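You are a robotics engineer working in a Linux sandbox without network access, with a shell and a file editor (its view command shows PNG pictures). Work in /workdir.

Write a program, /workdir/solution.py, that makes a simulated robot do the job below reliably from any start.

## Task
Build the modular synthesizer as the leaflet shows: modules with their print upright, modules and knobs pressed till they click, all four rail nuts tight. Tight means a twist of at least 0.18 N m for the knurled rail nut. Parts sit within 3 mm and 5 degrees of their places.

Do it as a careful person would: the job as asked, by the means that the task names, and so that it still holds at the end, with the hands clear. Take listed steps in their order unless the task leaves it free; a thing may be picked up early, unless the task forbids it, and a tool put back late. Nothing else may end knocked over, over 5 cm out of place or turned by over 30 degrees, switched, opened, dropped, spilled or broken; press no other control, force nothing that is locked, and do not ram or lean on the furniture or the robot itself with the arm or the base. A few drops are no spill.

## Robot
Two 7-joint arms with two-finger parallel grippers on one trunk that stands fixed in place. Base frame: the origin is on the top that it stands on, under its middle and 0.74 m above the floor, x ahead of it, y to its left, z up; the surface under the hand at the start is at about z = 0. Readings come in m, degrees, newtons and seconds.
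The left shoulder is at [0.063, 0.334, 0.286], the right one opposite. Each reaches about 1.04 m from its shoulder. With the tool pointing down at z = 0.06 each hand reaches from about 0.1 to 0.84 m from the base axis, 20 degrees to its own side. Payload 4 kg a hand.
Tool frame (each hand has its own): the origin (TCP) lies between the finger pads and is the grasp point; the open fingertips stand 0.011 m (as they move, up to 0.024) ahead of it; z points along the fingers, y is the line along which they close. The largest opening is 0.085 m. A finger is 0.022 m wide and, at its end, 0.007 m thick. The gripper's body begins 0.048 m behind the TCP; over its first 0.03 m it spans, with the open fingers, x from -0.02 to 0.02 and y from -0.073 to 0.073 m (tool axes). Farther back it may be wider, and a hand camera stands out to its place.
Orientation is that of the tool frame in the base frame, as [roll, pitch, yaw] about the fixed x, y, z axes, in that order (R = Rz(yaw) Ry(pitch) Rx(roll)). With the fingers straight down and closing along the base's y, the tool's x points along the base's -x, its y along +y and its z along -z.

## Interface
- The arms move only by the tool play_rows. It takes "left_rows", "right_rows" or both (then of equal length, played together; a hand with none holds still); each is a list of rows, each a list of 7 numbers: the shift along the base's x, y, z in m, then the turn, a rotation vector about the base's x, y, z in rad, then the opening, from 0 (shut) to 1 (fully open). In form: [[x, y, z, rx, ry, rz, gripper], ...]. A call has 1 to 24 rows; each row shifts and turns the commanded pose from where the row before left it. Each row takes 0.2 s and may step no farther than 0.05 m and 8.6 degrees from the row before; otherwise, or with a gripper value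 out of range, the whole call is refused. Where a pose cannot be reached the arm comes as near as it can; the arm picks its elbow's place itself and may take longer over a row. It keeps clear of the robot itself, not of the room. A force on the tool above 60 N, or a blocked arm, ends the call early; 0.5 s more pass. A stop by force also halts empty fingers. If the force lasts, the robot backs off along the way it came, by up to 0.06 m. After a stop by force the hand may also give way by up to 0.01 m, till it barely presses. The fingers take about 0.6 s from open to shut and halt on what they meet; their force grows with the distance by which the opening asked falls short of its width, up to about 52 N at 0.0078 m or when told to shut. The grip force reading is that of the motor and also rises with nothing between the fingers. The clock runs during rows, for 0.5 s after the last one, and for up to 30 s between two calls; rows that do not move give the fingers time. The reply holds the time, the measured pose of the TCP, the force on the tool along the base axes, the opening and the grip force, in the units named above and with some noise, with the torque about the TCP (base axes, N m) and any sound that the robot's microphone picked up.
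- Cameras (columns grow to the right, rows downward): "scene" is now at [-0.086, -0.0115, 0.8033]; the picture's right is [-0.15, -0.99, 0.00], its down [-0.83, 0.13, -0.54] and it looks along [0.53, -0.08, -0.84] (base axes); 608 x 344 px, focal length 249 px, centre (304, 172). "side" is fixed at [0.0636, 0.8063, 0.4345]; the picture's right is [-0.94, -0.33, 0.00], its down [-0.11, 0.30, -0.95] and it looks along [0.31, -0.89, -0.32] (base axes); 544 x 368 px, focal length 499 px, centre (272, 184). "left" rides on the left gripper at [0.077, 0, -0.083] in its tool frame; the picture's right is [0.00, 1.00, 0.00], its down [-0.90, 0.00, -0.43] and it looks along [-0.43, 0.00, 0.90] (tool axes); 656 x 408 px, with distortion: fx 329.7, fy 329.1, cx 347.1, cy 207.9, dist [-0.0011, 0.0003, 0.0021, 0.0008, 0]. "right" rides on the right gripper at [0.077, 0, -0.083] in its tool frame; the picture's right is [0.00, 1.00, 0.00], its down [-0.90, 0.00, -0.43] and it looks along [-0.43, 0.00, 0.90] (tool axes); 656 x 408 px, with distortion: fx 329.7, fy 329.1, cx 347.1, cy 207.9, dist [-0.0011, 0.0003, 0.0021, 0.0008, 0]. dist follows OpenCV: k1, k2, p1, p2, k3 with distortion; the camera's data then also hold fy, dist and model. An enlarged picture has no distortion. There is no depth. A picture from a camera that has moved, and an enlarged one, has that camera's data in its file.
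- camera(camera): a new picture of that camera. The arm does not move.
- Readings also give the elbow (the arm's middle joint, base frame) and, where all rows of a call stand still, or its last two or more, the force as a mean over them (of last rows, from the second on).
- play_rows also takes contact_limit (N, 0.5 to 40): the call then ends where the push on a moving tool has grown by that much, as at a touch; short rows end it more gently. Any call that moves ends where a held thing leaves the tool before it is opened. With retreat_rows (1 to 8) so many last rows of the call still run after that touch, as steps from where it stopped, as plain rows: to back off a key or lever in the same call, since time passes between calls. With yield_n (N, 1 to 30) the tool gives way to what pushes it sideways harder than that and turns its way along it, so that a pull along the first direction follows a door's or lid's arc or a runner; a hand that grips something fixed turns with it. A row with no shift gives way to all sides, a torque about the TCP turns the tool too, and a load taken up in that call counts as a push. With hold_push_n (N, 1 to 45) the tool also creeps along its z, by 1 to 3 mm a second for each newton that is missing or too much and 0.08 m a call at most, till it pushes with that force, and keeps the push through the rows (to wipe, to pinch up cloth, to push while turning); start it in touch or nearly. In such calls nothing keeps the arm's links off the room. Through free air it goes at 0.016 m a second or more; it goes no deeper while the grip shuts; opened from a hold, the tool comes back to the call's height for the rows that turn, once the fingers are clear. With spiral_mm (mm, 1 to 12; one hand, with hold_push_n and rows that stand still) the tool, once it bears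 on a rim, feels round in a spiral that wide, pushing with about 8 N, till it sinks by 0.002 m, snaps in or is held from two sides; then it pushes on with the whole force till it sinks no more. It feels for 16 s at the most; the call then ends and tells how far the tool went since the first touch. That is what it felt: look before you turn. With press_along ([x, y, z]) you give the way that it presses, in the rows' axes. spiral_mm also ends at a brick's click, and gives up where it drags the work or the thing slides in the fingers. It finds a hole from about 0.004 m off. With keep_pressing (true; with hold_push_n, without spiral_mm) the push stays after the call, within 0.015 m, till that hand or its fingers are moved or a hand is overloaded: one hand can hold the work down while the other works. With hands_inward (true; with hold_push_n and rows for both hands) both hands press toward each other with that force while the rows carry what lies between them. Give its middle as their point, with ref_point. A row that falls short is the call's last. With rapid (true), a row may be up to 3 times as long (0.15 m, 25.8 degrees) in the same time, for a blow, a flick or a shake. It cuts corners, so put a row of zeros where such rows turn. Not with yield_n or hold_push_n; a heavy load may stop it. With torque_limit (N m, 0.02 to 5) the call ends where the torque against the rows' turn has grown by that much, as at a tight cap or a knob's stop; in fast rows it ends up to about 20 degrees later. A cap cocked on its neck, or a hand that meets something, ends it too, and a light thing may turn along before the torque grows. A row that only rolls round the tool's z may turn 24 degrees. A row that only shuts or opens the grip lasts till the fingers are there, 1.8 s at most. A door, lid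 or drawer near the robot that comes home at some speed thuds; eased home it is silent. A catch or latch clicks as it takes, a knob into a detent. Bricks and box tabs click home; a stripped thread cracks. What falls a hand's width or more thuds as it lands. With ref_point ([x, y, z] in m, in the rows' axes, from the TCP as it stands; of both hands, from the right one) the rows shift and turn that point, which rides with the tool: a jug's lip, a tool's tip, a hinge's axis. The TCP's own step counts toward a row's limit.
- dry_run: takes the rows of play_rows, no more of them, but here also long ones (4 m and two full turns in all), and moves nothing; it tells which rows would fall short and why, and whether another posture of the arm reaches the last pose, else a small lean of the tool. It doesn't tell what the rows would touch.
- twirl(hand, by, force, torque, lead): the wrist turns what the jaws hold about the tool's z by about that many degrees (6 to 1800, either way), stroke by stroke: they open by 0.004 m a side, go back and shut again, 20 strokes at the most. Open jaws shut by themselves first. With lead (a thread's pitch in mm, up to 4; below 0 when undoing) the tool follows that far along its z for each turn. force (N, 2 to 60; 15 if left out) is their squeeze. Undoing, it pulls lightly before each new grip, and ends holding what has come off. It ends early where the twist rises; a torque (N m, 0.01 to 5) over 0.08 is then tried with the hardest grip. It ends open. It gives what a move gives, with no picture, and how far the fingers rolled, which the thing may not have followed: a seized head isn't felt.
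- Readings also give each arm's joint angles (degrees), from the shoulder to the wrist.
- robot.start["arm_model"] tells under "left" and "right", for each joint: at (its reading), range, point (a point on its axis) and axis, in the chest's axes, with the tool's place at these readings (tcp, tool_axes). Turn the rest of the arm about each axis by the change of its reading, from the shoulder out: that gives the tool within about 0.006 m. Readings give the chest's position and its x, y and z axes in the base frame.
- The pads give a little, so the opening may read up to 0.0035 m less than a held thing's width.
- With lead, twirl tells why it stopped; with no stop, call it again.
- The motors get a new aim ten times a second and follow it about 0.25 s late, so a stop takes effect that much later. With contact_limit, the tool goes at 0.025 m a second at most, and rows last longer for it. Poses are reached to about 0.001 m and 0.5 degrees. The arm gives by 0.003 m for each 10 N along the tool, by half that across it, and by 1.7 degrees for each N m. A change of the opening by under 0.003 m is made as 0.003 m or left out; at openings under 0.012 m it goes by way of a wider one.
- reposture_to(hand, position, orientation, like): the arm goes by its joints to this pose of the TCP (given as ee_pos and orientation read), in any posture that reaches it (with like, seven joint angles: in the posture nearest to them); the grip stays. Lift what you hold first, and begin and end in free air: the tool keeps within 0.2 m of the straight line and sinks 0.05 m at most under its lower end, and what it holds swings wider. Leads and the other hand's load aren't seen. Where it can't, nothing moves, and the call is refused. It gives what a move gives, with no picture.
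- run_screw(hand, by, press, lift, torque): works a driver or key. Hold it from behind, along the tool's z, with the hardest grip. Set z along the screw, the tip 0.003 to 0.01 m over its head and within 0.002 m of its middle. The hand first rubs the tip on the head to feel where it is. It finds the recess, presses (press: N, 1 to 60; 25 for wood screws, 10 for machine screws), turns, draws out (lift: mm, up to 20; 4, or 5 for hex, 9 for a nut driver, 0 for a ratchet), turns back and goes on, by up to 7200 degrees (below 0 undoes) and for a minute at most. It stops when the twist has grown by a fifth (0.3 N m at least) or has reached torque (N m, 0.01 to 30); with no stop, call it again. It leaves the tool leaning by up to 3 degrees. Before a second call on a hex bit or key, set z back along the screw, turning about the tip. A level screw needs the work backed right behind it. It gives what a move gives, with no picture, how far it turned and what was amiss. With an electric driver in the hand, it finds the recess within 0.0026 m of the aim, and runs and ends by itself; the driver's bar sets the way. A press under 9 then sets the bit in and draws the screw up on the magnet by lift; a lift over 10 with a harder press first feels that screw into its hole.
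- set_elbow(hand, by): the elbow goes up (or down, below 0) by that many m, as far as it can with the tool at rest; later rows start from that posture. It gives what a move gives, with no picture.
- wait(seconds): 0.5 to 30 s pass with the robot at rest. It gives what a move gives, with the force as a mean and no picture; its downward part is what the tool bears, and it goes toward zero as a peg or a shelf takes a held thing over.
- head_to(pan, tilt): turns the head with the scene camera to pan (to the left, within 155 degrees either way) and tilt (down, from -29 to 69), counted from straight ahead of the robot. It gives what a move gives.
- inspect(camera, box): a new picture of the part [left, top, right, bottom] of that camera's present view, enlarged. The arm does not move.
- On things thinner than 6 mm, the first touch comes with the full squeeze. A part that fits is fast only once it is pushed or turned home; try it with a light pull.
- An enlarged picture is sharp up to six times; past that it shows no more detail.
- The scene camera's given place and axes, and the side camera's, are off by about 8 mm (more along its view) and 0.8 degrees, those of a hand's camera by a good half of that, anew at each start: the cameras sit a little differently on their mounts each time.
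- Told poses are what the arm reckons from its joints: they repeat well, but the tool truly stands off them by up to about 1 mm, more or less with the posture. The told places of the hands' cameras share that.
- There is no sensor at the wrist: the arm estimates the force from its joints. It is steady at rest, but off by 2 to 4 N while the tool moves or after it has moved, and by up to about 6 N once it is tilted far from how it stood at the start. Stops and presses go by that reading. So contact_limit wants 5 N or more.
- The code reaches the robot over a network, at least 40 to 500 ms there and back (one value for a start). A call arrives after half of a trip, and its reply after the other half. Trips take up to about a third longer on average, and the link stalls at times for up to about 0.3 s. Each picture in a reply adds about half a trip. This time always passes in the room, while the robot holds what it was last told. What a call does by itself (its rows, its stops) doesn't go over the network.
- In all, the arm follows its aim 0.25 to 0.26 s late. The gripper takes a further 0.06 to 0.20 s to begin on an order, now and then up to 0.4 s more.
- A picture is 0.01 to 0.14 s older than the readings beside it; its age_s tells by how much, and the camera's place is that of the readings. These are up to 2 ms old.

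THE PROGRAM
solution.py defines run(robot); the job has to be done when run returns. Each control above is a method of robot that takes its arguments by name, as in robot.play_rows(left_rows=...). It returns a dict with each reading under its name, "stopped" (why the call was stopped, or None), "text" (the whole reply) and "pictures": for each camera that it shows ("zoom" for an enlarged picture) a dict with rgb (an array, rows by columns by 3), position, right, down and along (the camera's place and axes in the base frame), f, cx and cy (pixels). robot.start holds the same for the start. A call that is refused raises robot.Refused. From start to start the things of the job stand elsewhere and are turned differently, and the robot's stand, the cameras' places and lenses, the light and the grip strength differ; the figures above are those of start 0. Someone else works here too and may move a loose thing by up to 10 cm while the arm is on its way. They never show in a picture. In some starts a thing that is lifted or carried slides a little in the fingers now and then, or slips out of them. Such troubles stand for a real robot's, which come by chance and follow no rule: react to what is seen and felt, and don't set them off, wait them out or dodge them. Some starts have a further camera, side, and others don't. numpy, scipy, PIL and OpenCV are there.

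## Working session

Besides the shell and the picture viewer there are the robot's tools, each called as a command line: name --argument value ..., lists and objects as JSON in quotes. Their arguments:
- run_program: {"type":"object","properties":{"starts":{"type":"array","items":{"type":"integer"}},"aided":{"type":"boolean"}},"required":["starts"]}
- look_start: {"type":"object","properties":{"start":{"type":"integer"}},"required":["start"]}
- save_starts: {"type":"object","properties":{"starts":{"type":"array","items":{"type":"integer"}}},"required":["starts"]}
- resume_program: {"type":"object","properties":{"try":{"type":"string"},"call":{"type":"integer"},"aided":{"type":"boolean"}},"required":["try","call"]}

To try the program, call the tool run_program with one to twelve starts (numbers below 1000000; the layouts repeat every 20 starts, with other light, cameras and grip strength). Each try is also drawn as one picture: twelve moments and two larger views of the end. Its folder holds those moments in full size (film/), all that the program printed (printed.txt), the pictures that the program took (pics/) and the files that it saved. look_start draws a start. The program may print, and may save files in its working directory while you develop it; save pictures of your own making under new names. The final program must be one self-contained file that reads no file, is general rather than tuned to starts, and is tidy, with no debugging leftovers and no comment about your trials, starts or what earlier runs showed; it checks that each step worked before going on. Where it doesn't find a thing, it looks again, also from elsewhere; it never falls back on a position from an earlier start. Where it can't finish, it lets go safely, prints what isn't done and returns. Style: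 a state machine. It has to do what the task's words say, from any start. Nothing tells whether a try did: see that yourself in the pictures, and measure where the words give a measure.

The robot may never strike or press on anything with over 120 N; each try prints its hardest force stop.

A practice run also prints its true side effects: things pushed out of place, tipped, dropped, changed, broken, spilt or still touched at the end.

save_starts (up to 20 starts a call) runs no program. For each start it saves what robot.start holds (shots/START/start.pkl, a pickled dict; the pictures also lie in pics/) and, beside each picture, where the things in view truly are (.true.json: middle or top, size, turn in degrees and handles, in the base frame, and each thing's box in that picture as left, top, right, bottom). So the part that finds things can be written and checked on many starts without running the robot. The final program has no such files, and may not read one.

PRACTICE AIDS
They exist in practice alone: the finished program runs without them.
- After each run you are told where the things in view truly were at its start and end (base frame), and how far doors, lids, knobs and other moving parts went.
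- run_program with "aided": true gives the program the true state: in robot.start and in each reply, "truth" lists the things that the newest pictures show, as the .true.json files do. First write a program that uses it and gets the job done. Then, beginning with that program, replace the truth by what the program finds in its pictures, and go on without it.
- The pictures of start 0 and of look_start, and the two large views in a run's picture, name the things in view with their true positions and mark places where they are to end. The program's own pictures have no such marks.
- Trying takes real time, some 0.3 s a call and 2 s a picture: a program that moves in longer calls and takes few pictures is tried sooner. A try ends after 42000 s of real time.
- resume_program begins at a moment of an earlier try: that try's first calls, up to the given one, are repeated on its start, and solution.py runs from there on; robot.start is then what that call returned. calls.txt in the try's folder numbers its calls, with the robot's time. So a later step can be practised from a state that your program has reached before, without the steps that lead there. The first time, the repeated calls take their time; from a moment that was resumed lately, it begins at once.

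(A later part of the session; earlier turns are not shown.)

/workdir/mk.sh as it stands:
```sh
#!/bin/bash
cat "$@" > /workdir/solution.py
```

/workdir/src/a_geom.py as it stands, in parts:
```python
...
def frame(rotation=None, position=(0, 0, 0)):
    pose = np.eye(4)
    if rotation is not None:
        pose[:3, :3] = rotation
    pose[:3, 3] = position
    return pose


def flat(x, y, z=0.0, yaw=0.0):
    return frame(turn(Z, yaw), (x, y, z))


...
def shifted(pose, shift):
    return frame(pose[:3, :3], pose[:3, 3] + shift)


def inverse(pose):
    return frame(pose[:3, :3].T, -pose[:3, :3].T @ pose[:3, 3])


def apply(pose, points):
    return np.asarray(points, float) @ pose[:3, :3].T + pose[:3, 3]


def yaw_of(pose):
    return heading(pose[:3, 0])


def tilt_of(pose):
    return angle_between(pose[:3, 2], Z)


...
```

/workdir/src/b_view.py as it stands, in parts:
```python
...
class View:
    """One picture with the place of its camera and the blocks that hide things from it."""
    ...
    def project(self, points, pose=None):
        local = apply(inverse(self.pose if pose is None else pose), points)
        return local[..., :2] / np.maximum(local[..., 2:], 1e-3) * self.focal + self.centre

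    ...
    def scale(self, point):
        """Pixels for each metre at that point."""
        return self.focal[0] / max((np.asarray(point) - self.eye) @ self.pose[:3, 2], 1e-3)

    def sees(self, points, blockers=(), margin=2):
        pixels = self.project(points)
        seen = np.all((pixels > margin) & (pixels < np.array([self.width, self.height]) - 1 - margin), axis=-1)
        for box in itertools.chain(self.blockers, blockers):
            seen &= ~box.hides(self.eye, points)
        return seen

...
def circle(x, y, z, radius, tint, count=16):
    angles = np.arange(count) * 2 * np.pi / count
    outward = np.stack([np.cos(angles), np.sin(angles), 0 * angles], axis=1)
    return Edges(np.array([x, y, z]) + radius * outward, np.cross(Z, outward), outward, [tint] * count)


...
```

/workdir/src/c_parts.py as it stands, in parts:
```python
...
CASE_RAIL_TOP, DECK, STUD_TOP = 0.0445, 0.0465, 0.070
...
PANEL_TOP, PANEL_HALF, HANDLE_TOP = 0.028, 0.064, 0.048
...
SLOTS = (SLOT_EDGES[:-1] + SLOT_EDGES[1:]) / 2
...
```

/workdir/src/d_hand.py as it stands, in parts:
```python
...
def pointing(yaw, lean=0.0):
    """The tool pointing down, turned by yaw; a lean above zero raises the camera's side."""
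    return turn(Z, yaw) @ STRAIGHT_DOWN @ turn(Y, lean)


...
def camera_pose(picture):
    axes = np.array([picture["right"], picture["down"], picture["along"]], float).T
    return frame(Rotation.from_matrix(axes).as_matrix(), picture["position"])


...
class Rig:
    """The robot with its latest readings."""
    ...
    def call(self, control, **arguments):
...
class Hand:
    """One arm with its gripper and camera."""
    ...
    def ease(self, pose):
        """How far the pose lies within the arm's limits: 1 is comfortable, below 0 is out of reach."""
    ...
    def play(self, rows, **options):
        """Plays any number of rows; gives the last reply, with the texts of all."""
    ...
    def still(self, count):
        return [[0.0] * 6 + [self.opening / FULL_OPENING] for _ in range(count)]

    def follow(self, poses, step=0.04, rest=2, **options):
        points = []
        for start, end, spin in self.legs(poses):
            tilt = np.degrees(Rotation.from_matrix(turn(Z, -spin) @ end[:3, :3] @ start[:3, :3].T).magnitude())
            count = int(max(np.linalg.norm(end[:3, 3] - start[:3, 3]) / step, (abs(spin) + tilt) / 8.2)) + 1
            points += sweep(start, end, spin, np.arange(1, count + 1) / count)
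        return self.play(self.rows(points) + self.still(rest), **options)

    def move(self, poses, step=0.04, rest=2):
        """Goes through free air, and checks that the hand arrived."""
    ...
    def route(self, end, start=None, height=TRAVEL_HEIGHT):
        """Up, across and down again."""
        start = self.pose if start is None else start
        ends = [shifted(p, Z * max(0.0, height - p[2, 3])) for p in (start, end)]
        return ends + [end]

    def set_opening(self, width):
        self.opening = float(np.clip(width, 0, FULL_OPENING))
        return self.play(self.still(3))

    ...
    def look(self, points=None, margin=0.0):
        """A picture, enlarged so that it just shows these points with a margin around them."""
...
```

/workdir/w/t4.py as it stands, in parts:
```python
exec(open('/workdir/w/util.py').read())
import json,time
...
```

```bash
cd /workdir; cat w/hooks.py w/e3.py w/util.py w/m.py; ls runs 2>/dev/null; ls -d */
```

```text
import pickle as _pk, sys as _sys, time as _time
_N=[0]; _VIEWS=[]; _RIG=[None]
_call=Rig.call
def _logged(self,control,**a):
    _RIG[0]=self
    r=_call(self,control,**a); _N[0]+=1
    if control in('play_rows','twirl'):
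        h='left' if 'left_rows' in a or a.get('hand')=='left' else 'right'
        extra=[x for x in r['text'].split('\n') if x and not x.startswith(('left_','right_','chest','head','clock','left joints','right joints'))]
        opt={k:v for k,v in a.items() if not k.endswith('_rows') and k!='hand'}
        if extra or opt or VERBOSE: print(f"   [{_N[0]} t{r['clock']}] {h[0]} {control} {opt} p{r[h+'_ee_pos']} o{r[h+'_orientation']} F{r[h+'_ft_force']} T{r[h+'_wrist_torque']} w{r[h+'_gripper_width']} g{r[h+'_gripper_force']} {extra}")
    if control=='dry_run' and 'would fall' in r['text']: print(f'   [{_N[0]}] dry:',r['text'][:170])
    return r
Rig.call=_logged
VERBOSE=False
_look=Hand.look
def _look2(self,*a,**k):
    v=_look(self,*a,**k); v.n=_N[0]; v.tag=_sys._getframe(1).f_code.co_name
    _pk.dump(dict(n=v.n,tag=v.tag,hand=self.name,focal=v.focal,centre=v.centre,pose=v.pose,tool=v.tool,mount=self.mount,width=self.width),open('views.pkl','ab'))
    return v
Hand.look=_look2
_fit=fit_pose
def fit_pose(views,model,pose,slack,blockers=(),**k):
    f=_fit(views,model,pose,slack,blockers,**k); who=_sys._getframe(1).f_code.co_name
    for v in views[-1:]:
        img=np.ascontiguousarray((v.rgb[:,:,::-1]*255).astype(np.uint8))
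        e=model(apply(inverse(f.pose),v.eye)); P=apply(f.pose,e.points); P=P[v.sees(P,blockers)]
        for u in v.project(P): cv2.circle(img,(int(u[0]*16),int(u[1]*16)),14,(255,0,255),-1,cv2.LINE_AA,4)
        cv2.putText(img,'%.2f %.2f'%(f.share,f.doubt*1000),(4,400),0,.6,(0,255,255),1)
        _VIEWS.append(1); cv2.imwrite('f%03d_%s_%d.jpg'%(getattr(v,'n',0),who,len(_VIEWS)),img)
    if FITLOG: print('   fit',getattr(v,'n',0),who,np.round(f.pose[:3,3]*1000,2),'yaw %.2f tilt %.2f share %.2f doubt %.2f'%(yaw_of(f.pose),tilt_of(f.pose),f.share,f.doubt*1000))
    return f
FITLOG=True
def park(h): h.move(h.route(frame(pointing(180+40*h.side),(0.30,0.52*h.side,0.28))))
def survey(h,P,yaw,lean,dist,zoom=()):
    pose=within_reach(h,h.camera_at(P,dist,pointing(yaw,lean),(0.53,0.38)))
    way=h.route(pose)
    if not h.can_follow(way): print('no survey',P,yaw); return
    h.move(way,rest=3); h.look()
    for q,m in zoom: h.look(q,m)
def closeup(h,P,yaw,lean,dist,m):
    pose=within_reach(h,h.camera_at(P,dist,pointing(yaw,lean),(0.53,0.42)))
    way=h.route(pose)
    if not h.can_follow(way): print('no closeup',P,yaw); return
    h.move(way,rest=3); h.look(P,m)
def run(robot):
    rig=Rig(robot); p=robot.start['pictures']['scene']; v=View(p,camera_pose(p))
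    _,x,y,yaw=match_patches(v,case_patches(),.055,(.4,0),.55,.006,range(0,180,5),1)[0]
    case=flat(x,y,MAT_TOP,yaw); out={}
    park(rig.left)
    for h in (rig.right,rig.left):
        case=calibrate(h,case); out[h.name]=(case,h.mount)
        d=inverse(NOMINAL_MOUNT)@h.mount
        print(h.name,'case',np.round(case[:3,3]*1000,2),round(yaw_of(case),2),'mount',np.round(d[:3,3]*1000,2),np.round(Rotation.from_matrix(d[:3,:3]).as_rotvec(degrees=True),2))
        c=case[:3,3]
        if h is rig.right: survey(h,c+[0.15,0,0],180,0,0.42)
        for dx in(-0.07,0.17): survey(h,c+[dx,0.33*h.side,0],180,22,0.36)
        for t in robot.start['truth']:
            if t['tilt']>3 and (t['centre'][1]-c[1])*h.side>0:
                for yaw in (100,260): closeup(h,t['centre'],yaw,0,0.17,0.03 if t['size'][1]<.05 else .075)
        park(h)
    _pk.dump(out,open('cal.pkl','wb'))
import pickle,sys,glob
for f in sorted(glob.glob('/workdir/src/[a-z]_*.py')): exec(compile(open(f).read(),f,'exec'))
np.set_printoptions(precision=4,suppress=True,linewidth=200)
NOM=frame(np.array([[0,-.90283,-.43],[1,0,0],[0,-.43,.90283]]),(0.0769,0,-0.083))
def told(p): return frame(Rotation.from_matrix(np.array([p['right'],p['down'],p['along']]).T).as_matrix(),p['position'])
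def draw(view,edges,img=None,k=2,col=(0,255,0)):
    if img is None: img=cv2.resize((view.rgb[:,:,::-1]*255).astype(np.uint8),None,fx=k,fy=k,interpolation=cv2.INTER_CUBIC)
    P=edges.points if hasattr(edges,'points') else edges
    for u in view.project(P): cv2.circle(img,(int((u[0]+.5)*k*16-8),int((u[1]+.5)*k*16-8)),16,col,-1,cv2.LINE_AA,4)
    return img
def grid(ims,cols,W=None,name='/workdir/w/a.png'):
    if W: ims=[cv2.resize(i,(W,int(W*i.shape[0]/i.shape[1])),interpolation=cv2.INTER_AREA) for i in ims]
    h=max(i.shape[0] for i in ims); w=max(i.shape[1] for i in ims)
    ims=[np.pad(i,((0,h-i.shape[0]),(0,w-i.shape[1]),(0,0))) for i in ims]
    while len(ims)%cols: ims.append(np.zeros_like(ims[0]))
    cv2.imwrite(name,np.vstack([np.hstack(ims[i:i+cols]) for i in range(0,len(ims),cols)]))
def fit_dims(views,model,d0,free,pose=np.eye(4),reaches=(.002,.001,.0006),blockers=()):
    """model(d,eye)->Edges with constant count per view"""
    x=np.zeros(len(free))
    def D(x):
        d=dict(d0)
        for k,v in zip(free,x): d[k]=d0[k]+v*(1e-3 if not k.startswith('a') else 1)
        return d
    for reach in reaches:
        T=[]
        for v in views:
            eye=apply(inverse(pose),v.eye); e=model(D(x),eye); keep=v.sees(apply(pose,e.points),blockers,margin=5)
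            if keep.sum()>3: t=Trace(v,e[keep],pose,reach); T.append((v,eye,keep,t)+t.peaks())
        def res(x): return np.concatenate([robust((t.offset_of(v.project(apply(pose,model(D(x),eye).points[keep])))-off)[found],max(.7,.3*reach*t.scale)) for v,eye,keep,t,off,found in T]+[x*.02])
        R=least_squares(res,x,max_nfev=30); x=R.x
    d=D(x); print({k:round(float(d[k])*(1000 if not k.startswith('a') else 1),2) for k in free},'med',round(np.median(abs(R.fun)),3),len(R.fun))
    return d
def ln(a,b,o,t,n=12): return line(a,b,o,t,np.linalg.norm(np.subtract(a,b))/(n+.5))
def rc(x0,x1,y0,y1,z,t): return ln((x0,y0,z),(x1,y0,z),-Y,t)+ln((x0,y1,z),(x1,y1,z),Y,t)+ln((x0,y0,z),(x0,y1,z),-X,t)+ln((x1,y0,z),(x1,y1,z),X,t)
def rectify(view,pose,z,x0,x1,y0,y1,res=.0002):
    xs,ys=np.meshgrid(np.arange(x0,x1,res),np.arange(y1,y0,-res))
    im=(view.colours(apply(pose,np.stack([xs,ys,0*xs+z],-1)))[:,:,::-1]*255).astype(np.uint8).copy()
    for t in np.arange(np.ceil(x0*100),x1*100): c=int((t/100-x0)/res); cv2.line(im,(c,0),(c,8),(0,255,255)); cv2.putText(im,'%d'%(t*10),(c+2,18),0,.35,(0,255,255))
    for t in np.arange(np.ceil(y0*100),y1*100): c=int((y1-t/100)/res); cv2.line(im,(0,c),(8,c),(0,255,255)); cv2.putText(im,'%d'%(t*10),(10,c+4),0,.35,(0,255,255))
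    return im
def rundir(n):
    return sorted(glob.glob('/workdir/runs/%03d_*'%n))[-1]
def load_views(d):
    out={}; f=open(d+'/views.pkl','rb')
    while True:
        try: m=pickle.load(f)
        except EOFError: break
        im=cv2.imread(d+'/pics/%03d_zoom.png'%m['n'])
        if im is None: continue
        v=View(dict(rgb=im[:,:,::-1],f=m['focal'][0],cx=m['centre'][0]+.5,cy=m['centre'][1]+.5),m['pose'],[b.moved(m['tool']) for b in finger_blocks(m['width'],.0015)])
        v.tool=m['tool']; v.tag=m['tag']; v.n=m['n']; v.meta=m; out[m['n']]=v
    return out
def truth(s):
    import json
    th={}
    for f in glob.glob(f'/workdir/shots/{s%20}/pics/*.true.json'):
        for t in json.load(open(f))['things']: th[(t['name'],tuple(t['centre']))]=t
    return list(th.values())
import sys,cv2,numpy as np,glob,os
# montage: m.py rundir cols width names...
d=sys.argv[1]
if not os.path.isdir(d): d=sorted(glob.glob('/workdir/runs/%s*'%d))[-1]
cols=int(sys.argv[2]); W=int(sys.argv[3]); H=int(W*408/656); ims=[]
for n in sys.argv[4:]:
  for f in sorted(glob.glob(os.path.join(d,n+'.png'))+glob.glob(os.path.join(d,n+'.jpg'))):
    i=cv2.imread(f); k=min(W/i.shape[1],H/i.shape[0]); i=cv2.resize(i,None,fx=k,fy=k,interpolation=cv2.INTER_CUBIC if k>1 else cv2.INTER_AREA)
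    o=np.zeros((H,W,3),np.uint8); o[:min(H,i.shape[0]),:min(W,i.shape[1])]=i[:H,:W]
    cv2.putText(o,os.path.basename(f)[:-4],(4,14),0,0.5,(0,255,255),1); ims.append(o)
while len(ims)%cols: ims.append(np.zeros((H,W,3),np.uint8))
cv2.imwrite('/workdir/w/a.png',np.vstack([np.hstack(ims[i:i+cols]) for i in range(0,len(ims),cols)]))
002_start0
003_start0
004_start0
005_start0
005_start3
pics/
runs/
shots/
src/
start0/
w/
```

View /workdir/start0/pics/000_scene.png

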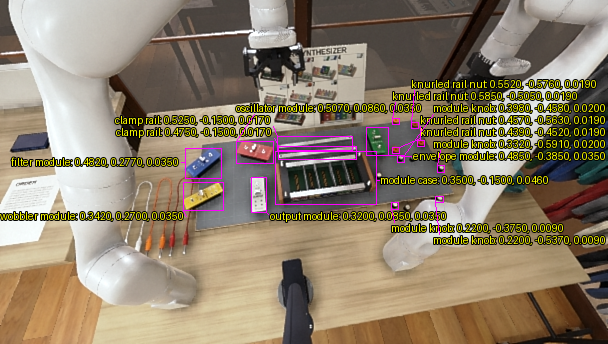

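```bash
cd /workdir; ls runs/005_start3 runs/005_start3/pics | head -120; head -30 runs/005_start3/calls.txt; cat runs/005_start3/printed.txt | head -60; python3 -c "
import json,glob
d=json.load(open(glob.glob('shots/0/pics/*scene*.true.json')[0])); print(json.dumps(d)[:3000])"
```

```text
runs/005_start3:
cal.pkl
calls.txt
f006_sight_empty_case_1.jpg
f006_sight_empty_case_2.jpg
f009_calibrate_3.jpg
f012_calibrate_4.jpg
f015_calibrate_5.jpg
f018_calibrate_6.jpg
f021_calibrate_7.jpg
f049_sight_empty_case_8.jpg
f049_sight_empty_case_9.jpg
f052_calibrate_10.jpg
f055_calibrate_11.jpg
f058_calibrate_12.jpg
f061_calibrate_13.jpg
f064_calibrate_14.jpg
film
film.png
pics
printed.txt
solution.py
views.pkl

runs/005_start3/pics:
000_left.json
000_left.png
000_right.json
000_right.png
000_scene.json
000_scene.png
000_side.json
000_side.png
008_zoom.json
008_zoom.png
012_zoom.json
012_zoom.png
015_zoom.json
015_zoom.png
019_zoom.json
019_zoom.png
023_zoom.json
023_zoom.png
026_zoom.json
026_zoom.png
030_zoom.json
030_zoom.png
034_zoom.json
034_zoom.png
038_zoom.json
038_zoom.png
042_zoom.json
042_zoom.png
047_zoom.json
047_zoom.png
052_zoom.json
052_zoom.png
057_zoom.json
057_zoom.png
062_zoom.json
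062_zoom.png
066_zoom.json
066_zoom.png
070_zoom.json
070_zoom.png
074_zoom.json
074_zoom.png
078_zoom.json
078_zoom.png
081_zoom.json
081_zoom.png
085_zoom.json
085_zoom.png
088_zoom.json
088_zoom.png
1 5.8 s play_rows
2 8.2 s play_rows
3 8.5 s dry_run
4 14.1 s play_rows
5 15.6 s play_rows
6 15.9 s inspect
7 17.1 s dry_run
8 21.3 s play_rows
9 21.6 s inspect
10 22.4 s dry_run
11 25.0 s play_rows
12 25.4 s inspect
13 26.2 s dry_run
14 30.9 s play_rows
15 31.2 s inspect
16 32.1 s dry_run
17 36.8 s play_rows
18 37.2 s inspect
19 38.2 s dry_run
20 40.9 s play_rows
21 41.3 s inspect
22 42.4 s dry_run
23 46.5 s play_rows
24 46.9 s inspect
25 47.5 s dry_run
26 51.7 s play_rows
27 52.0 s inspect
28 52.5 s dry_run
29 55.8 s play_rows
30 56.2 s inspect
   fit 6 sight_empty_case [355.63 142.8   20.2 ] yaw 89.56 tilt 3.25 share 0.63 doubt 0.37
   fit 6 sight_empty_case [350.57 148.18  11.02] yaw -90.37 tilt 1.09 share 0.97 doubt 0.27
   fit 9 calibrate [349.92 144.78  11.65] yaw -90.38 tilt 0.47 share 1.00 doubt 0.12
   fit 12 calibrate [351.24 149.63  10.53] yaw -90.33 tilt 0.13 share 0.98 doubt 0.13
   fit 15 calibrate [350.54 149.82  11.13] yaw -90.11 tilt 0.27 share 1.00 doubt 0.11
   fit 18 calibrate [350.63 149.75  11.06] yaw -90.08 tilt 0.25 share 1.00 doubt 0.12
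   fit 21 calibrate [350.5  149.44  11.03] yaw -90.09 tilt 0.13 share 0.98 doubt 0.11
right case [350.42 149.54  11.  ] -90.09 mount [0.75 3.7  0.63] [ 0.54 -0.25 -0.38]
   fit 49 sight_empty_case [346.27 144.95  25.45] yaw 89.55 tilt 1.76 share 0.71 doubt 0.46
   fit 49 sight_empty_case [342.68 150.43  19.63] yaw -90.51 tilt 0.94 share 1.00 doubt 0.23
   fit 52 calibrate [347.24 153.09  11.26] yaw -90.53 tilt 0.14 share 0.97 doubt 0.11
   fit 55 calibrate [350.71 150.72  10.6 ] yaw -90.58 tilt 0.08 share 0.98 doubt 0.12
   fit 58 calibrate [350.11 150.14  10.86] yaw -90.00 tilt 0.24 share 1.00 doubt 0.10
   fit 61 calibrate [349.45 150.11  10.92] yaw -89.97 tilt 0.17 share 1.00 doubt 0.11
   fit 64 calibrate [349.43 150.05  10.83] yaw -90.07 tilt 0.03 share 0.98 doubt 0.11
left case [349.72 149.96  11.  ] -90.01 mount [-2.43 -5.97  5.02] [ 0.62  0.52 -0.28]
{"time_s": 0.0, "things": [{"name": "module case", "centre": [0.35, -0.15, 0.046], "size": [0.332, 0.144, 0.07], "yaw": -90.0, "tilt": 0, "foot_top_z": [0.011, 0.081], "box": [275, 151, 376, 204]}, {"name": "clamp rail", "centre": [0.475, -0.15, 0.017], "size": [0.302, 0.015, 0.011], "yaw": -91.0, "tilt": 0, "foot_top_z": [0.011, 0.022], "box": [278, 146, 356, 159]}, {"name": "clamp rail", "centre": [0.525, -0.15, 0.017], "size": [0.302, 0.015, 0.011], "yaw": -89.0, "tilt": 0, "foot_top_z": [0.011, 0.022], "box": [277, 136, 352, 150]}, {"name": "oscillator module", "centre": [0.507, 0.086, 0.035], "size": [0.06, 0.128, 0.048], "yaw": -24.0, "tilt": 0, "foot_top_z": [0.011, 0.059], "box": [236, 141, 273, 163]}, {"name": "wobbler module", "centre": [0.342, 0.27, 0.035], "size": [0.04, 0.128, 0.048], "yaw": 24.0, "tilt": 0, "foot_top_z": [0.011, 0.059], "box": [183, 182, 223, 210]}, {"name": "filter module", "centre": [0.482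, 0.277, 0.035], "size": [0.055, 0.128, 0.048], "yaw": -138.0, "tilt": 0, "foot_top_z": [0.011, 0.059], "box": [185, 148, 221, 178]}, {"name": "envelope module", "centre": [0.485, -0.385, 0.035], "size": [0.05, 0.128, 0.048], "yaw": -90.0, "tilt": 0, "foot_top_z": [0.011, 0.059], "box": [366, 127, 388, 155]}, {"name": "output module", "centre": [0.32, 0.085, 0.035], "size": [0.045, 0.128, 0.048], "yaw": -90.0, "tilt": 0, "foot_top_z": [0.011, 0.059], "box": [251, 177, 266, 212]}, {"name": "knurled rail nut", "centre": [0.439, -0.452, 0.019], "size": [0.026, 0.026, 0.015], "yaw": -172.0, "tilt": 0, "foot_top_z": [0.011, 0.026], "box": [392, 147, 399, 153]}, {"name": "knurled rail nut", "centre": [0.457, -0.563, 0.019], "size": [0.026, 0.026, 0.015], "yaw": -95.0, "tilt": 0, "foot_top_z": [0.011, 0.026], "box": [417, 140, 424, 146]}, {"name": "knurled rail nut", "centre": [0.585, -0.505, 0.019], "size": [0.026, 0.026, 0.015], "yaw": 157.0, "tilt": 0, "foot_top_z": [0.011, 0.026], "box": [392, 118, 399, 124]}, {"name": "knurled rail nut", "centre": [0.552, -0.576, 0.019], "size": [0.026, 0.026, 0.015], "yaw": 161.0, "tilt": 0, "foot_top_z": [0.011, 0.026], "box": [411, 122, 418, 128]}, {"name": "module knob", "centre": [0.22, -0.375, 0.009], "size": [0.02, 0.02, 0.017], "yaw": -24.0, "tilt": 0, "foot_top_z": [0.0, 0.017], "box": [391, 202, 398, 209]}, {"name": "module knob", "centre": [0.332, -0.591, 0.02], "size": [0.02, 0.02, 0.017], "yaw": -1.0, "tilt": 0, "foot_top_z": [0.011, 0.028], "box": [437, 165, 444, 172]}, {"name": "module knob", "centre": [0.398, -0.458, 0.02], "size": [0.02, 0.02, 0.017], "yaw": 122.0, "tilt": 0, "foot_top_z": [0.011, 0.028], "box": [397, 155, 404, 162]}, {"name": "module knob", "centre": [0.22, -0.537, 0.009], "size": [0.02, 0.02, 0.017], "yaw":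 -175.0, "tilt": 0, "foot_top_z": [0.0, 0.017], "box": [435, 196, 443, 202]}]}
```

```bash
cd /workdir; cat > w/hooks.py <<'EOF'

import pickle as _pk, sys as _sys, time as _time
_N=[0]; _VIEWS=[]; _RIG=[None]
_LOG=open('log.txt','w',buffering=1)
def log(*a): print(*a,file=_LOG)
def mm(p): return '['+' '.join('%.1f'%(1000*x) for x in np.ravel(p))+']'
def ps(p): return mm(p[:3,3])+' yaw %.2f tilt %.2f'%(yaw_of(p),tilt_of(p))
_call=Rig.call
def _logged(self,control,**a):
    _RIG[0]=self
    try: r=_call(self,control,**a)
    except Trouble as e:
        log('   REFUSED',e); raise
    _N[0]+=1
    if control in('play_rows','twirl','wait','reposture_to','set_elbow'):
        h='left' if 'left_rows' in a or a.get('hand')=='left' else 'right'
        extra=[x for x in r['text'].split('\n') if x and not x.startswith(('left_','right_','chest','head','clock','left joints','right joints'))]
        opt={k:v for k,v in a.items() if not k.endswith('_rows') and k!='hand'}
        n=len(a.get(h+'_rows',[]))
        if extra or opt or VERBOSE: log(f"   [{_N[0]} t{r['clock']}] {h[0]} {control[:5]}{n} {opt} p{mm(r[h+'_ee_pos'])} o{r[h+'_orientation']} F{r[h+'_ft_force']} T{r[h+'_wrist_torque']} w{r[h+'_gripper_width']} g{r[h+'_gripper_force']} {extra}")
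    if control=='dry_run' and 'would fall' in r['text']: log(f'   [{_N[0]}] dry:',r['text'][:170].replace('\n',' '))
    return r
Rig.call=_logged
VERBOSE=False
_look=Hand.look
def _look2(self,*a,**k):
    v=_look(self,*a,**k); v.n=_N[0]; v.tag=_sys._getframe(1).f_code.co_name
    cv2.imwrite('v%04d.png'%v.n,(v.rgb[:,:,::-1]*255+.5).astype(np.uint8))
    _pk.dump(dict(n=v.n,tag=v.tag,hand=self.name,focal=v.focal,centre=v.centre,pose=v.pose,tool=v.tool,mount=self.mount,width=self.width),open('views.pkl','ab'))
    return v
Hand.look=_look2
_fit=fit_pose
def fit_pose(views,model,pose,slack,blockers=(),**k):
    f=_fit(views,model,pose,slack,blockers,**k); who=_sys._getframe(1).f_code.co_name
    if FITPICS:
      for v in views[-1:]:
        img=np.ascontiguousarray((v.rgb[:,:,::-1]*255).astype(np.uint8))
        e=model(apply(inverse(f.pose),v.eye)); P=apply(f.pose,e.points); P=P[v.sees(P,blockers)]
        for u in v.project(P): cv2.circle(img,(int(u[0]*16),int(u[1]*16)),14,(255,0,255),-1,cv2.LINE_AA,4)
        cv2.putText(img,'%.2f %.2f'%(f.share,f.doubt*1000),(4,400),0,.6,(0,255,255),1)
        _VIEWS.append(1); cv2.imwrite('f%04d_%s_%d.jpg'%(getattr(v,'n',0),who,len(_VIEWS)),img)
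    if FITLOG: log('   fit',getattr(views[-1],'n',0),who,ps(f.pose),'share %.2f doubt %.2f'%(f.share,f.doubt*1000))
    return f
FITLOG=True; FITPICS=False
def snap(rig,cam,box=None):
    p=rig.call('inspect',camera=cam,box=box)['pictures']['zoom'] if box else rig.call('camera',camera=cam)['pictures'][cam]
    cv2.imwrite('v%04d.png'%_N[0],p['rgb'][:,:,::-1]); return p
def snap_at(rig,cam,point,size):
    p=rig.robot.start['pictures'].get(cam)
    if p is None: return
    v=View(p,camera_pose(p)); u=v.project(np.array(point)); h=size*v.scale(point)/2
    snap(rig,cam,[float(u[0]-1.5*h),float(u[1]-h),float(u[0]+1.5*h),float(u[1]+h)])
EOF
python3 - <<'EOF'
s=open('/workdir/w/util.py').read()
s=s.replace("d+'/pics/%03d_zoom.png'%m['n']","d+'/v%04d.png'%m['n']")
open('/workdir/w/util.py','w').write(s)
EOF
cat > w/p1.py <<'EOF'
VERBOSE=True
def tp(t): return flat(t['centre'][0],t['centre'][1],t['foot_top_z'][0],t['yaw'])
def run(robot):
    rig=Rig(robot); T=robot.start['truth']
    get=lambda n:[t for t in T if n in t['name']]
    case=tp(get('case')[0]); h=rig.left
    m=tp(get('oscillator')[0])
    def grasp(m,flip): return m@frame(pointing(180*flip),(0,0,PANEL_TOP+0.005+0.0244))
    goal=case@flat(SLOTS[0],0,CASE_RAIL_TOP+0.002-PANEL_TOP)
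    flip=max((0,1),key=lambda f:min(h.ease(grasp(m,f)),h.ease(grasp(goal,f))))
    g=grasp(m,flip); log('flip',flip,h.ease(g))
    h.opening=0.025
    h.move(h.route(shifted(g,Z*0.04)),rest=3); h.look(m[:3,3]+Z*.03,0.08)
    h.move([g],step=0.01,rest=3); h.look(m[:3,3]+Z*.03,0.08)
    h.set_opening(0); h.look(m[:3,3]+Z*.03,0.08)
    h.move([shifted(g,Z*0.1)],step=0.02,rest=3); h.look(m[:3,3]+Z*.13,0.08)
    p=grasp(goal,flip)
    h.move(h.route(shifted(p,Z*0.04)),rest=3); h.look(goal[:3,3]+Z*.05,0.08); snap_at(rig,'side',goal[:3,3]+Z*.04,0.12)
    h.follow([shifted(p,Z*0.012)],step=0.005,contact_limit=8); h.look(goal[:3,3]+Z*.03,0.08)
    for k in range(7):
        r=h.play([[0,0,-0.002,0,0,0,0]]+h.still(2))
        if r['stopped']: break
    h.look(goal[:3,3]+Z*.03,0.08)
    for f in (10,20,30,45):
        h.play(h.still(6),hold_push_n=f)
    h.look(goal[:3,3]+Z*.03,0.08);snap_at(rig,'side',goal[:3,3]+Z*.04,0.12)
    h.set_opening(0.025); h.move([shifted(p,Z*0.06)],step=0.02); h.look(goal[:3,3]+Z*.03,0.08)
EOF
./mk.sh src/[a-z]_*.py w/hooks.py w/p1.py
```

```text
(no output)
```

run_program --starts '[0]' --aided true

```text
start 0: the program crashed; ended at 43 s after 30 calls; force stops 0; side effects: none; picture: runs/006_start0/film.png
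truly, at the start (base frame, m): module case middle [0.35, -0.15, 0.046], turned -90.0 degrees; clamp rail middle [0.475, -0.15, 0.017], turned -91.0 degrees; clamp rail middle [0.525, -0.15, 0.017], turned -89.0 degrees; oscillator module middle [0.507, 0.086, 0.035], turned -24.0 degrees; wobbler module middle [0.342, 0.27, 0.035], turned 24.0 degrees; filter module middle [0.482, 0.277, 0.035], turned -138.0 degrees; envelope module middle [0.485, -0.385, 0.035], turned -90.0 degrees; output module middle [0.32, 0.085, 0.035], turned -90.0 degrees; knurled rail nut middle [0.439, -0.452, 0.019], turned -172.0 degrees; knurled rail nut middle [0.457, -0.563, 0.019], turned -95.0 degrees; knurled rail nut middle [0.585, -0.505, 0.019], turned 157.0 degrees; knurled rail nut middle [0.552, -0.576, 0.019], turned 161.0 degrees; module knob middle [0.22, -0.375, 0.009], turned -24.0 degrees; module knob middle [0.332, -0.591, 0.02], turned -1.0 degrees; module knob middle [0.398, -0.458, 0.02], turned 122.0 degrees; module knob middle [0.22, -0.537, 0.009], turned -175.0 degrees
truly, at the end (base frame, m): module case middle [0.35, -0.15, 0.046], turned -90.0 degrees; clamp rail middle [0.475, -0.15, 0.017], turned -91.0 degrees; clamp rail middle [0.525, -0.15, 0.017], turned -89.0 degrees; oscillator module middle [0.35, -0.054, 0.053], turned -90.0 degrees; wobbler module middle [0.342, 0.27, 0.035], turned 24.0 degrees; filter module middle [0.482, 0.277, 0.035], turned -138.0 degrees; envelope module middle [0.485, -0.385, 0.035], turned -90.0 degrees; output module middle [0.32, 0.085, 0.035], turned -90.0 degrees; knurled rail nut middle [0.439, -0.452, 0.019], turned -172.0 degrees; knurled rail nut middle [0.457, -0.563, 0.019], turned -95.0 degrees; knurled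 rail nut middle [0.585, -0.505, 0.019], turned 157.0 degrees; knurled rail nut middle [0.552, -0.576, 0.019], turned 161.0 degrees; module knob middle [0.22, -0.375, 0.009], turned -24.0 degrees; module knob middle [0.332, -0.591, 0.02], turned -1.0 degrees; module knob middle [0.398, -0.458, 0.02], turned 122.0 degrees; module knob middle [0.22, -0.537, 0.009], turned -175.0 degrees
Traceback (most recent call last):
  File "solution.py", line 803, in run
    h.set_opening(0.025); h.move([shifted(p,Z*0.06)],step=0.02); h.look(goal[:3,3]+Z*.03,0.08)
                          ~~~~~~^^^^^^^^^^^^^^^^^^^^^^^^^^^^^^^
  File "solution.py", line 605, in move
    raise Trouble(f"the {self.name} hand fell short")
<run_path>.Trouble: the left hand fell short
```

```bash
cd /workdir; cat runs/006_start0/log.txt; python3 w/m.py 006 3 520 'v*'
```

```text
flip 1 1.0
   [1 t5.8] l play_24 {} p[506.8 86.7 108.6] o[179.9, 0.1, -23.8] F[1.3, 2.2, -3.5] T[-0.18, 0.2, -0.01] w0.0253 g0.0 []
   [2 t6.9] l play_2 {} p[506.9 86.6 109.0] o[179.9, 0.0, -23.8] F[1.2, 2.2, -3.4] T[-0.16, 0.2, 0.0] w0.0253 g0.1 []
   [4 t9.5] l play_8 {} p[507.1 86.3 68.5] o[179.9, 0.1, -24.3] F[1.0, 3.1, 0.1] T[-0.43, 0.25, 0.01] w0.0253 g0.1 []
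   [6 t11.5] l play_3 {} p[507.2 86.3 68.6] o[179.9, 0.1, -24.3] F[1.2, 2.9, 0.0] T[-0.36, 0.27, 0.04] w0.008 g51.6 []
   [8 t14.1] l play_8 {} p[507.7 85.3 168.9] o[-179.8, 0.0, -23.9] F[-0.5, 0.6, -3.8] T[0.0, -0.02, 0.02] w0.008 g51.6 []
   [10 t17.9] l play_14 {} p[349.8 -53.1 125.9] o[-179.8, -0.2, -89.9] F[-1.4, 2.2, -2.2] T[-0.3, -0.14, 0.11] w0.008 g51.8 []
   [13 t20.8] l play_8 {'contact_limit': 8} p[350.1 -53.6 101.4] o[179.7, -0.1, -89.9] F[0.1, 1.9, 1.4] T[-0.1, 0.13, 0.07] w0.008 g51.6 []
   [15 t22.4] l play_3 {} p[350.3 -53.5 100.6] o[179.7, -0.1, -89.9] F[-0.6, 2.6, 1.9] T[-0.11, 0.22, 0.13] w0.008 g51.4 []
   [16 t23.7] l play_3 {} p[350.2 -53.5 97.9] o[179.7, -0.1, -89.9] F[-0.9, 2.7, 2.1] T[-0.12, 0.11, 0.05] w0.008 g51.5 []
   [17 t25.0] l play_3 {} p[350.3 -53.6 96.3] o[179.7, -0.1, -89.9] F[0.0, 3.4, 4.1] T[-0.16, 0.37, 0.12] w0.008 g51.7 []
   [18 t26.3] l play_3 {} p[350.3 -53.6 95.8] o[179.7, -0.1, -89.9] F[-0.4, 3.9, 5.7] T[-0.18, 0.33, 0.06] w0.008 g51.5 []
   [19 t27.6] l play_3 {} p[350.4 -53.8 95.2] o[179.7, -0.1, -89.9] F[-1.4, 4.3, 9.0] T[-0.13, 0.23, 0.08] w0.008 g51.6 []
   [20 t28.9] l play_3 {} p[350.3 -53.6 94.6] o[179.7, -0.1, -89.9] F[-1.9, 4.8, 11.4] T[-0.09, 0.24, 0.08] w0.008 g51.2 []
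   [21 t30.2] l play_3 {} p[350.4 -53.7 93.5] o[179.7, -0.1, -89.9] F[-2.0, 4.9, 12.9] T[-0.05, 0.33, 0.03] w0.008 g51.7 []
   [23 t32.4] l play_6 {'hold_push_n': 10} p[350.4 -53.6 93.5] o[179.7, -0.1, -89.9] F[-1.3, 4.0, 8.8] T[-0.11, 0.21, -0.07] w0.008 g51.9 []
   [24 t34.3] l play_6 {'hold_push_n': 20} p[350.2 -53.8 86.4] o[179.9, 0.0, -89.9] F[-3.2, 5.5, 15.2] T[0.06, 0.15, 0.03] w0.008 g51.7 ['heard: snap']
   [25 t36.1] l play_6 {'hold_push_n': 30} p[350.2 -53.8 86.3] o[179.9, 0.0, -89.9] F[-5.7, 9.7, 29.4] T[0.04, 0.34, 0.03] w0.008 g51.8 []
   [26 t38.0] l play_6 {'hold_push_n': 45} p[350.5 -54.3 85.2] o[180.0, -0.2, -89.9] F[-8.9, 13.8, 43.3] T[0.08, 0.35, 0.11] w0.008 g51.5 []
   [29 t41.0] l play_3 {} p[350.4 -54.2 85.4] o[180.0, -0.3, -89.9] F[0.7, 1.6, -2.1] T[-0.2, 0.17, 0.09] w0.0253 g0.0 []
   [30 t42.9] l play_6 {} p[349.6 -53.2 123.9] o[179.6, 0.3, -89.9] F[0.3, 1.1, -0.6] T[-0.05, 0.11, 0.01] w0.0253 g0.1 []
```

View /workdir/w/a.png

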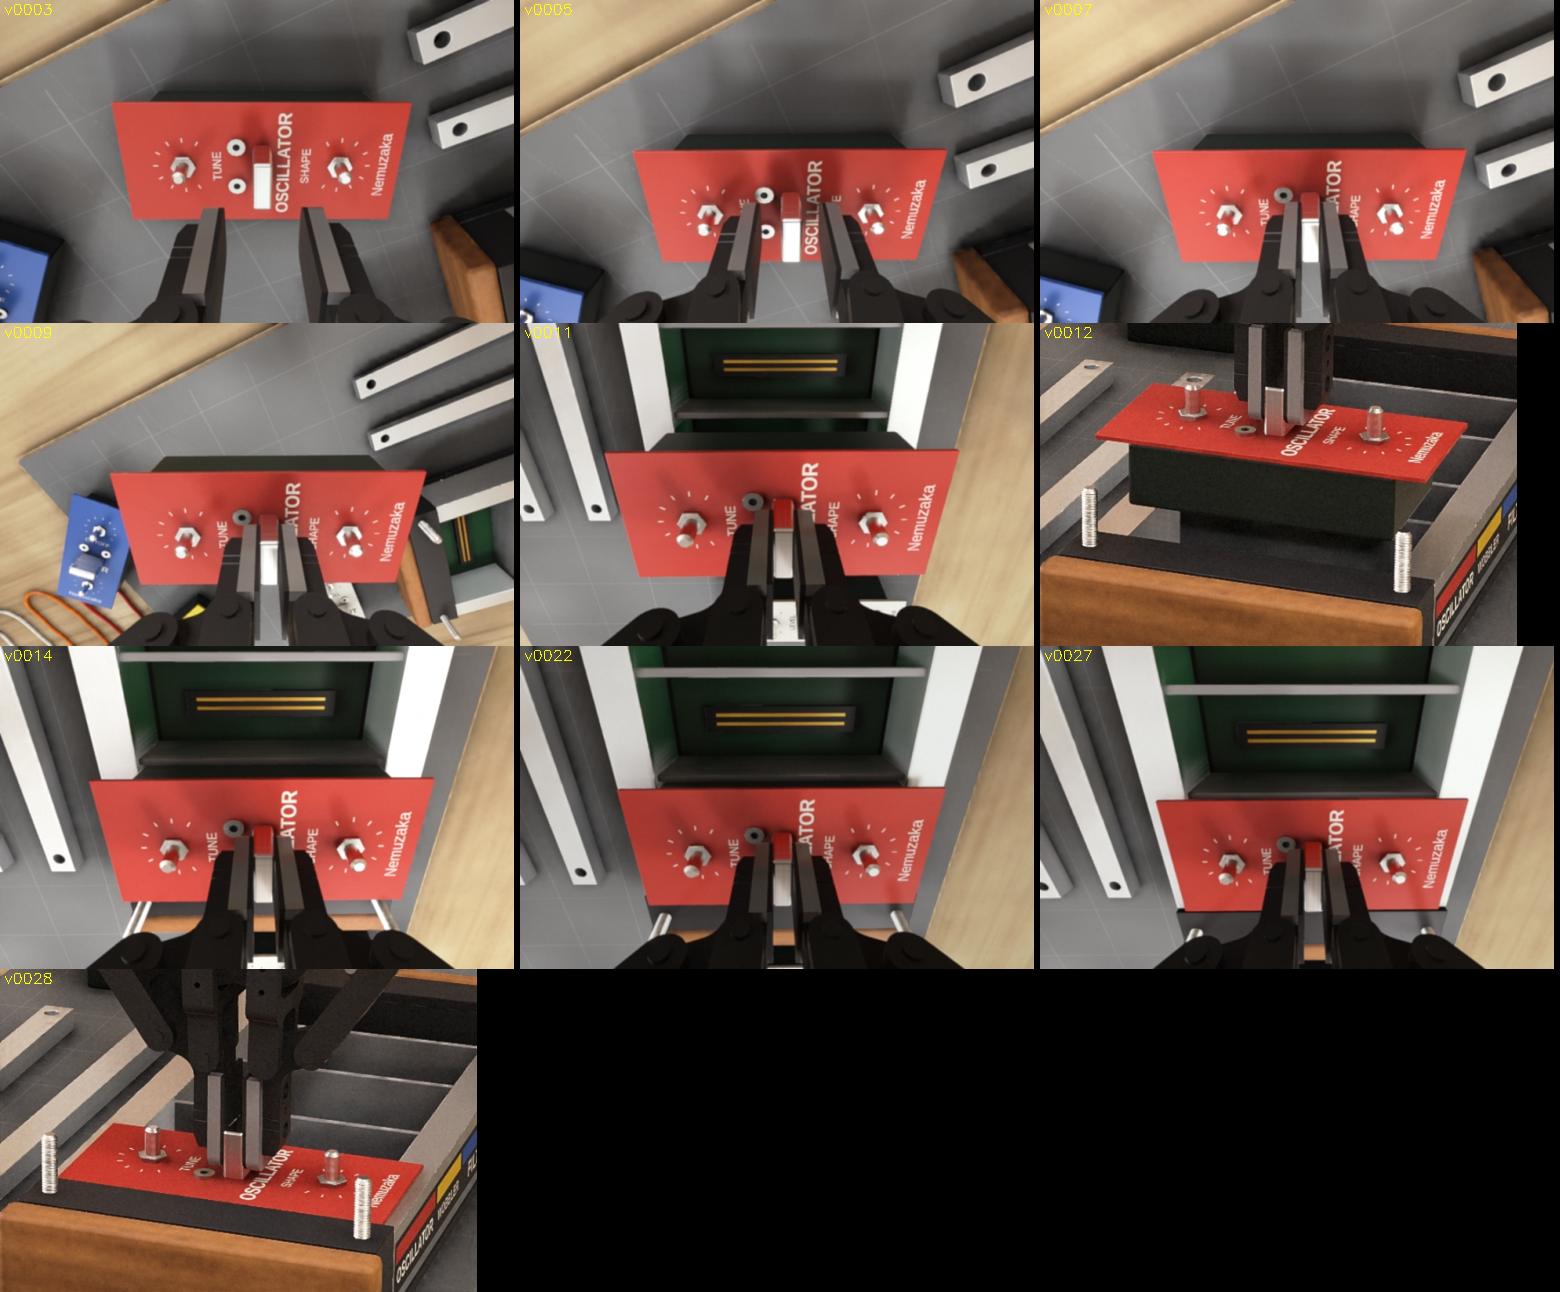

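```bash
cd /workdir; cat > w/p2.py <<'EOF'
import os
def run(robot):
    print(os.getcwd(), os.path.exists('/workdir/shots/0/start.pkl'), list(robot.start.keys()))
    def show(r): print(r['clock'],r['left_ee_pos'],r['left_ft_force'],r['left_gripper_width'],r['stopped'])
    show(robot.start)
    show(robot.wait(seconds=1))
    show(robot.play_rows(left_rows=[[0,0,0,0,0,0,.3]]*3))
    for k in range(3):
        show(robot.play_rows(left_rows=[[0,0,0.005,0,0,0,.3]]+[[0,0,0,0,0,0,.3]]*2))
    for k in range(2):
        r=robot.play_rows(left_rows=[[0,0,0.015,0,0,0,.3]]*4+[[0,0,0,0,0,0,.3]]*2); show(r)
        show(robot.wait(seconds=1))
    print(r['text'])
EOF
./mk.sh w/p2.py
```

```text
(no output)
```

resume_program --try "006_start0" --call 26

```text
start 0: the program ran to its end; ended at 54 s after 9 calls; force stops 0; side effects: none; picture: runs/007_start0/film.png
truly, at the start (base frame, m): module case middle [0.35, -0.15, 0.046], turned -90.0 degrees; clamp rail middle [0.475, -0.15, 0.017], turned -91.0 degrees; clamp rail middle [0.525, -0.15, 0.017], turned -89.0 degrees; oscillator module middle [0.507, 0.086, 0.035], turned -24.0 degrees; wobbler module middle [0.342, 0.27, 0.035], turned 24.0 degrees; filter module middle [0.482, 0.277, 0.035], turned -138.0 degrees; envelope module middle [0.485, -0.385, 0.035], turned -90.0 degrees; output module middle [0.32, 0.085, 0.035], turned -90.0 degrees; knurled rail nut middle [0.439, -0.452, 0.019], turned -172.0 degrees; knurled rail nut middle [0.457, -0.563, 0.019], turned -95.0 degrees; knurled rail nut middle [0.585, -0.505, 0.019], turned 157.0 degrees; knurled rail nut middle [0.552, -0.576, 0.019], turned 161.0 degrees; module knob middle [0.22, -0.375, 0.009], turned -24.0 degrees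; module knob middle [0.332, -0.591, 0.02], turned -1.0 degrees; module knob middle [0.398, -0.458, 0.02], turned 122.0 degrees; module knob middle [0.22, -0.537, 0.009], turned -175.0 degrees
truly, at the end (base frame, m): module case middle [0.35, -0.15, 0.046], turned -90.0 degrees; clamp rail middle [0.475, -0.15, 0.017], turned -91.0 degrees; clamp rail middle [0.525, -0.15, 0.017], turned -89.0 degrees; oscillator module middle [0.35, -0.054, 0.053], turned -90.0 degrees; wobbler module middle [0.342, 0.27, 0.035], turned 24.0 degrees; filter module middle [0.482, 0.277, 0.035], turned -138.0 degrees; envelope module middle [0.485, -0.385, 0.035], turned -90.0 degrees; output module middle [0.32, 0.085, 0.035], turned -90.0 degrees; knurled rail nut middle [0.439, -0.452, 0.019], turned -172.0 degrees; knurled rail nut middle [0.457, -0.563, 0.019], turned -95.0 degrees; knurled rail nut middle [0.585, -0.505, 0.019], turned 157.0 degrees; knurled rail nut middle [0.552, -0.576, 0.019], turned 161.0 degrees; module knob middle [0.22, -0.375, 0.009], turned -24.0 degrees; module knob middle [0.332, -0.591, 0.02], turned -1.0 degrees; module knob middle [0.398, -0.458, 0.02], turned 122.0 degrees; module knob middle [0.22, -0.537, 0.009], turned -175.0 degrees
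/workdir/runs/007_start0 True ['stopped', 'text', 'clock', 'left_ee_pos', 'left_orientation', 'left_ft_force', 'left_mean force', 'left_wrist_torque', 'left_gripper_width', 'left_gripper_force', 'left_joint angles', 'left_elbow', 'right_ee_pos', 'right_orientation', 'right_ft_force', 'right_mean force', 'right_wrist_torque', 'right_gripper_width', 'right_gripper_force', 'right_joint angles', 'right_elbow', "left joints allow a turn about the tool's z of", 'chest position', 'chest axes', 'head pan, tilt', 'pictures', 'arm_model']
38.0 [0.3501, -0.0541, 0.0855] [-8.9, 13.8, 43.3] 0.008 None
39.7 [0.3501, -0.0541, 0.0855] [-8.8, 13.7, 43.2] 0.008 None
42.5 [0.35, -0.054, 0.0858] [0.5, 1.5, -1.9] 0.0253 None
43.8 [0.3509, -0.0549, 0.0803] [-1.9, 4.5, 24.3] 0.0259 None
45.1 [0.3508, -0.0549, 0.0805] [-0.8, 2.2, 15.5] 0.0256 None
46.4 [0.3506, -0.0549, 0.0807] [1.2, -0.4, 5.5] 0.0253 None
48.2 [0.3495, -0.0534, 0.1374] [1.7, 1.5, -2.2] 0.0253 None
49.9 [0.3495, -0.0534, 0.1372] [1.6, 1.4, -2.3] 0.0253 None
51.8 [0.3496, -0.0534, 0.1974] [1.4, 1.9, -1.4] 0.0253 None
53.5 [0.3496, -0.0533, 0.1972] [1.4, 2.0, -1.4] 0.0253 None
clock: 51.8
left_ee_pos: [0.3496, -0.0534, 0.1974]
left_orientation: [179.8, 0.1, -89.9]
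left_ft_force: [1.4, 1.9, -1.4]
left_mean force: [1.43, 1.85, -1.03]
left_wrist_torque: [-0.2, 0.24, -0.01]
left_gripper_width: 0.0253
left_gripper_force: 0.1
left_joint angles: [54.4, 28.9, 2.6, 89.0, -1.6, 62.3, 38.6]
left_elbow: [0.183, 0.168, 0.6541]
right_ee_pos: [0.4266, -0.5836, 0.2724]
right_orientation: [-180.0, 0.0, -179.9]
right_ft_force: [-0.4, 0.4, -0.7]
right_mean force: [-0.4, 0.43, -0.67]
right_wrist_torque: [-0.03, -0.08, 0.0]
right_gripper_width: 0.0851
right_gripper_force: 0.0
right_joint angles: [-19.7, 20.8, 21.5, 88.3, -7.8, 72.3, -137.5]
right_elbow: [0.2011, -0.3868, 0.678]
left joints allow a turn about the tool's z of: [190.0, -270.0]
chest position: [0.0, -0.0001, 0.286]
chest axes: [[1.0, 0.0, 0.0], [0.0, 1.0, 0.0], [0.0, 0.0, 1.0]]
head pan, tilt: [-8.9, 57.6]
```

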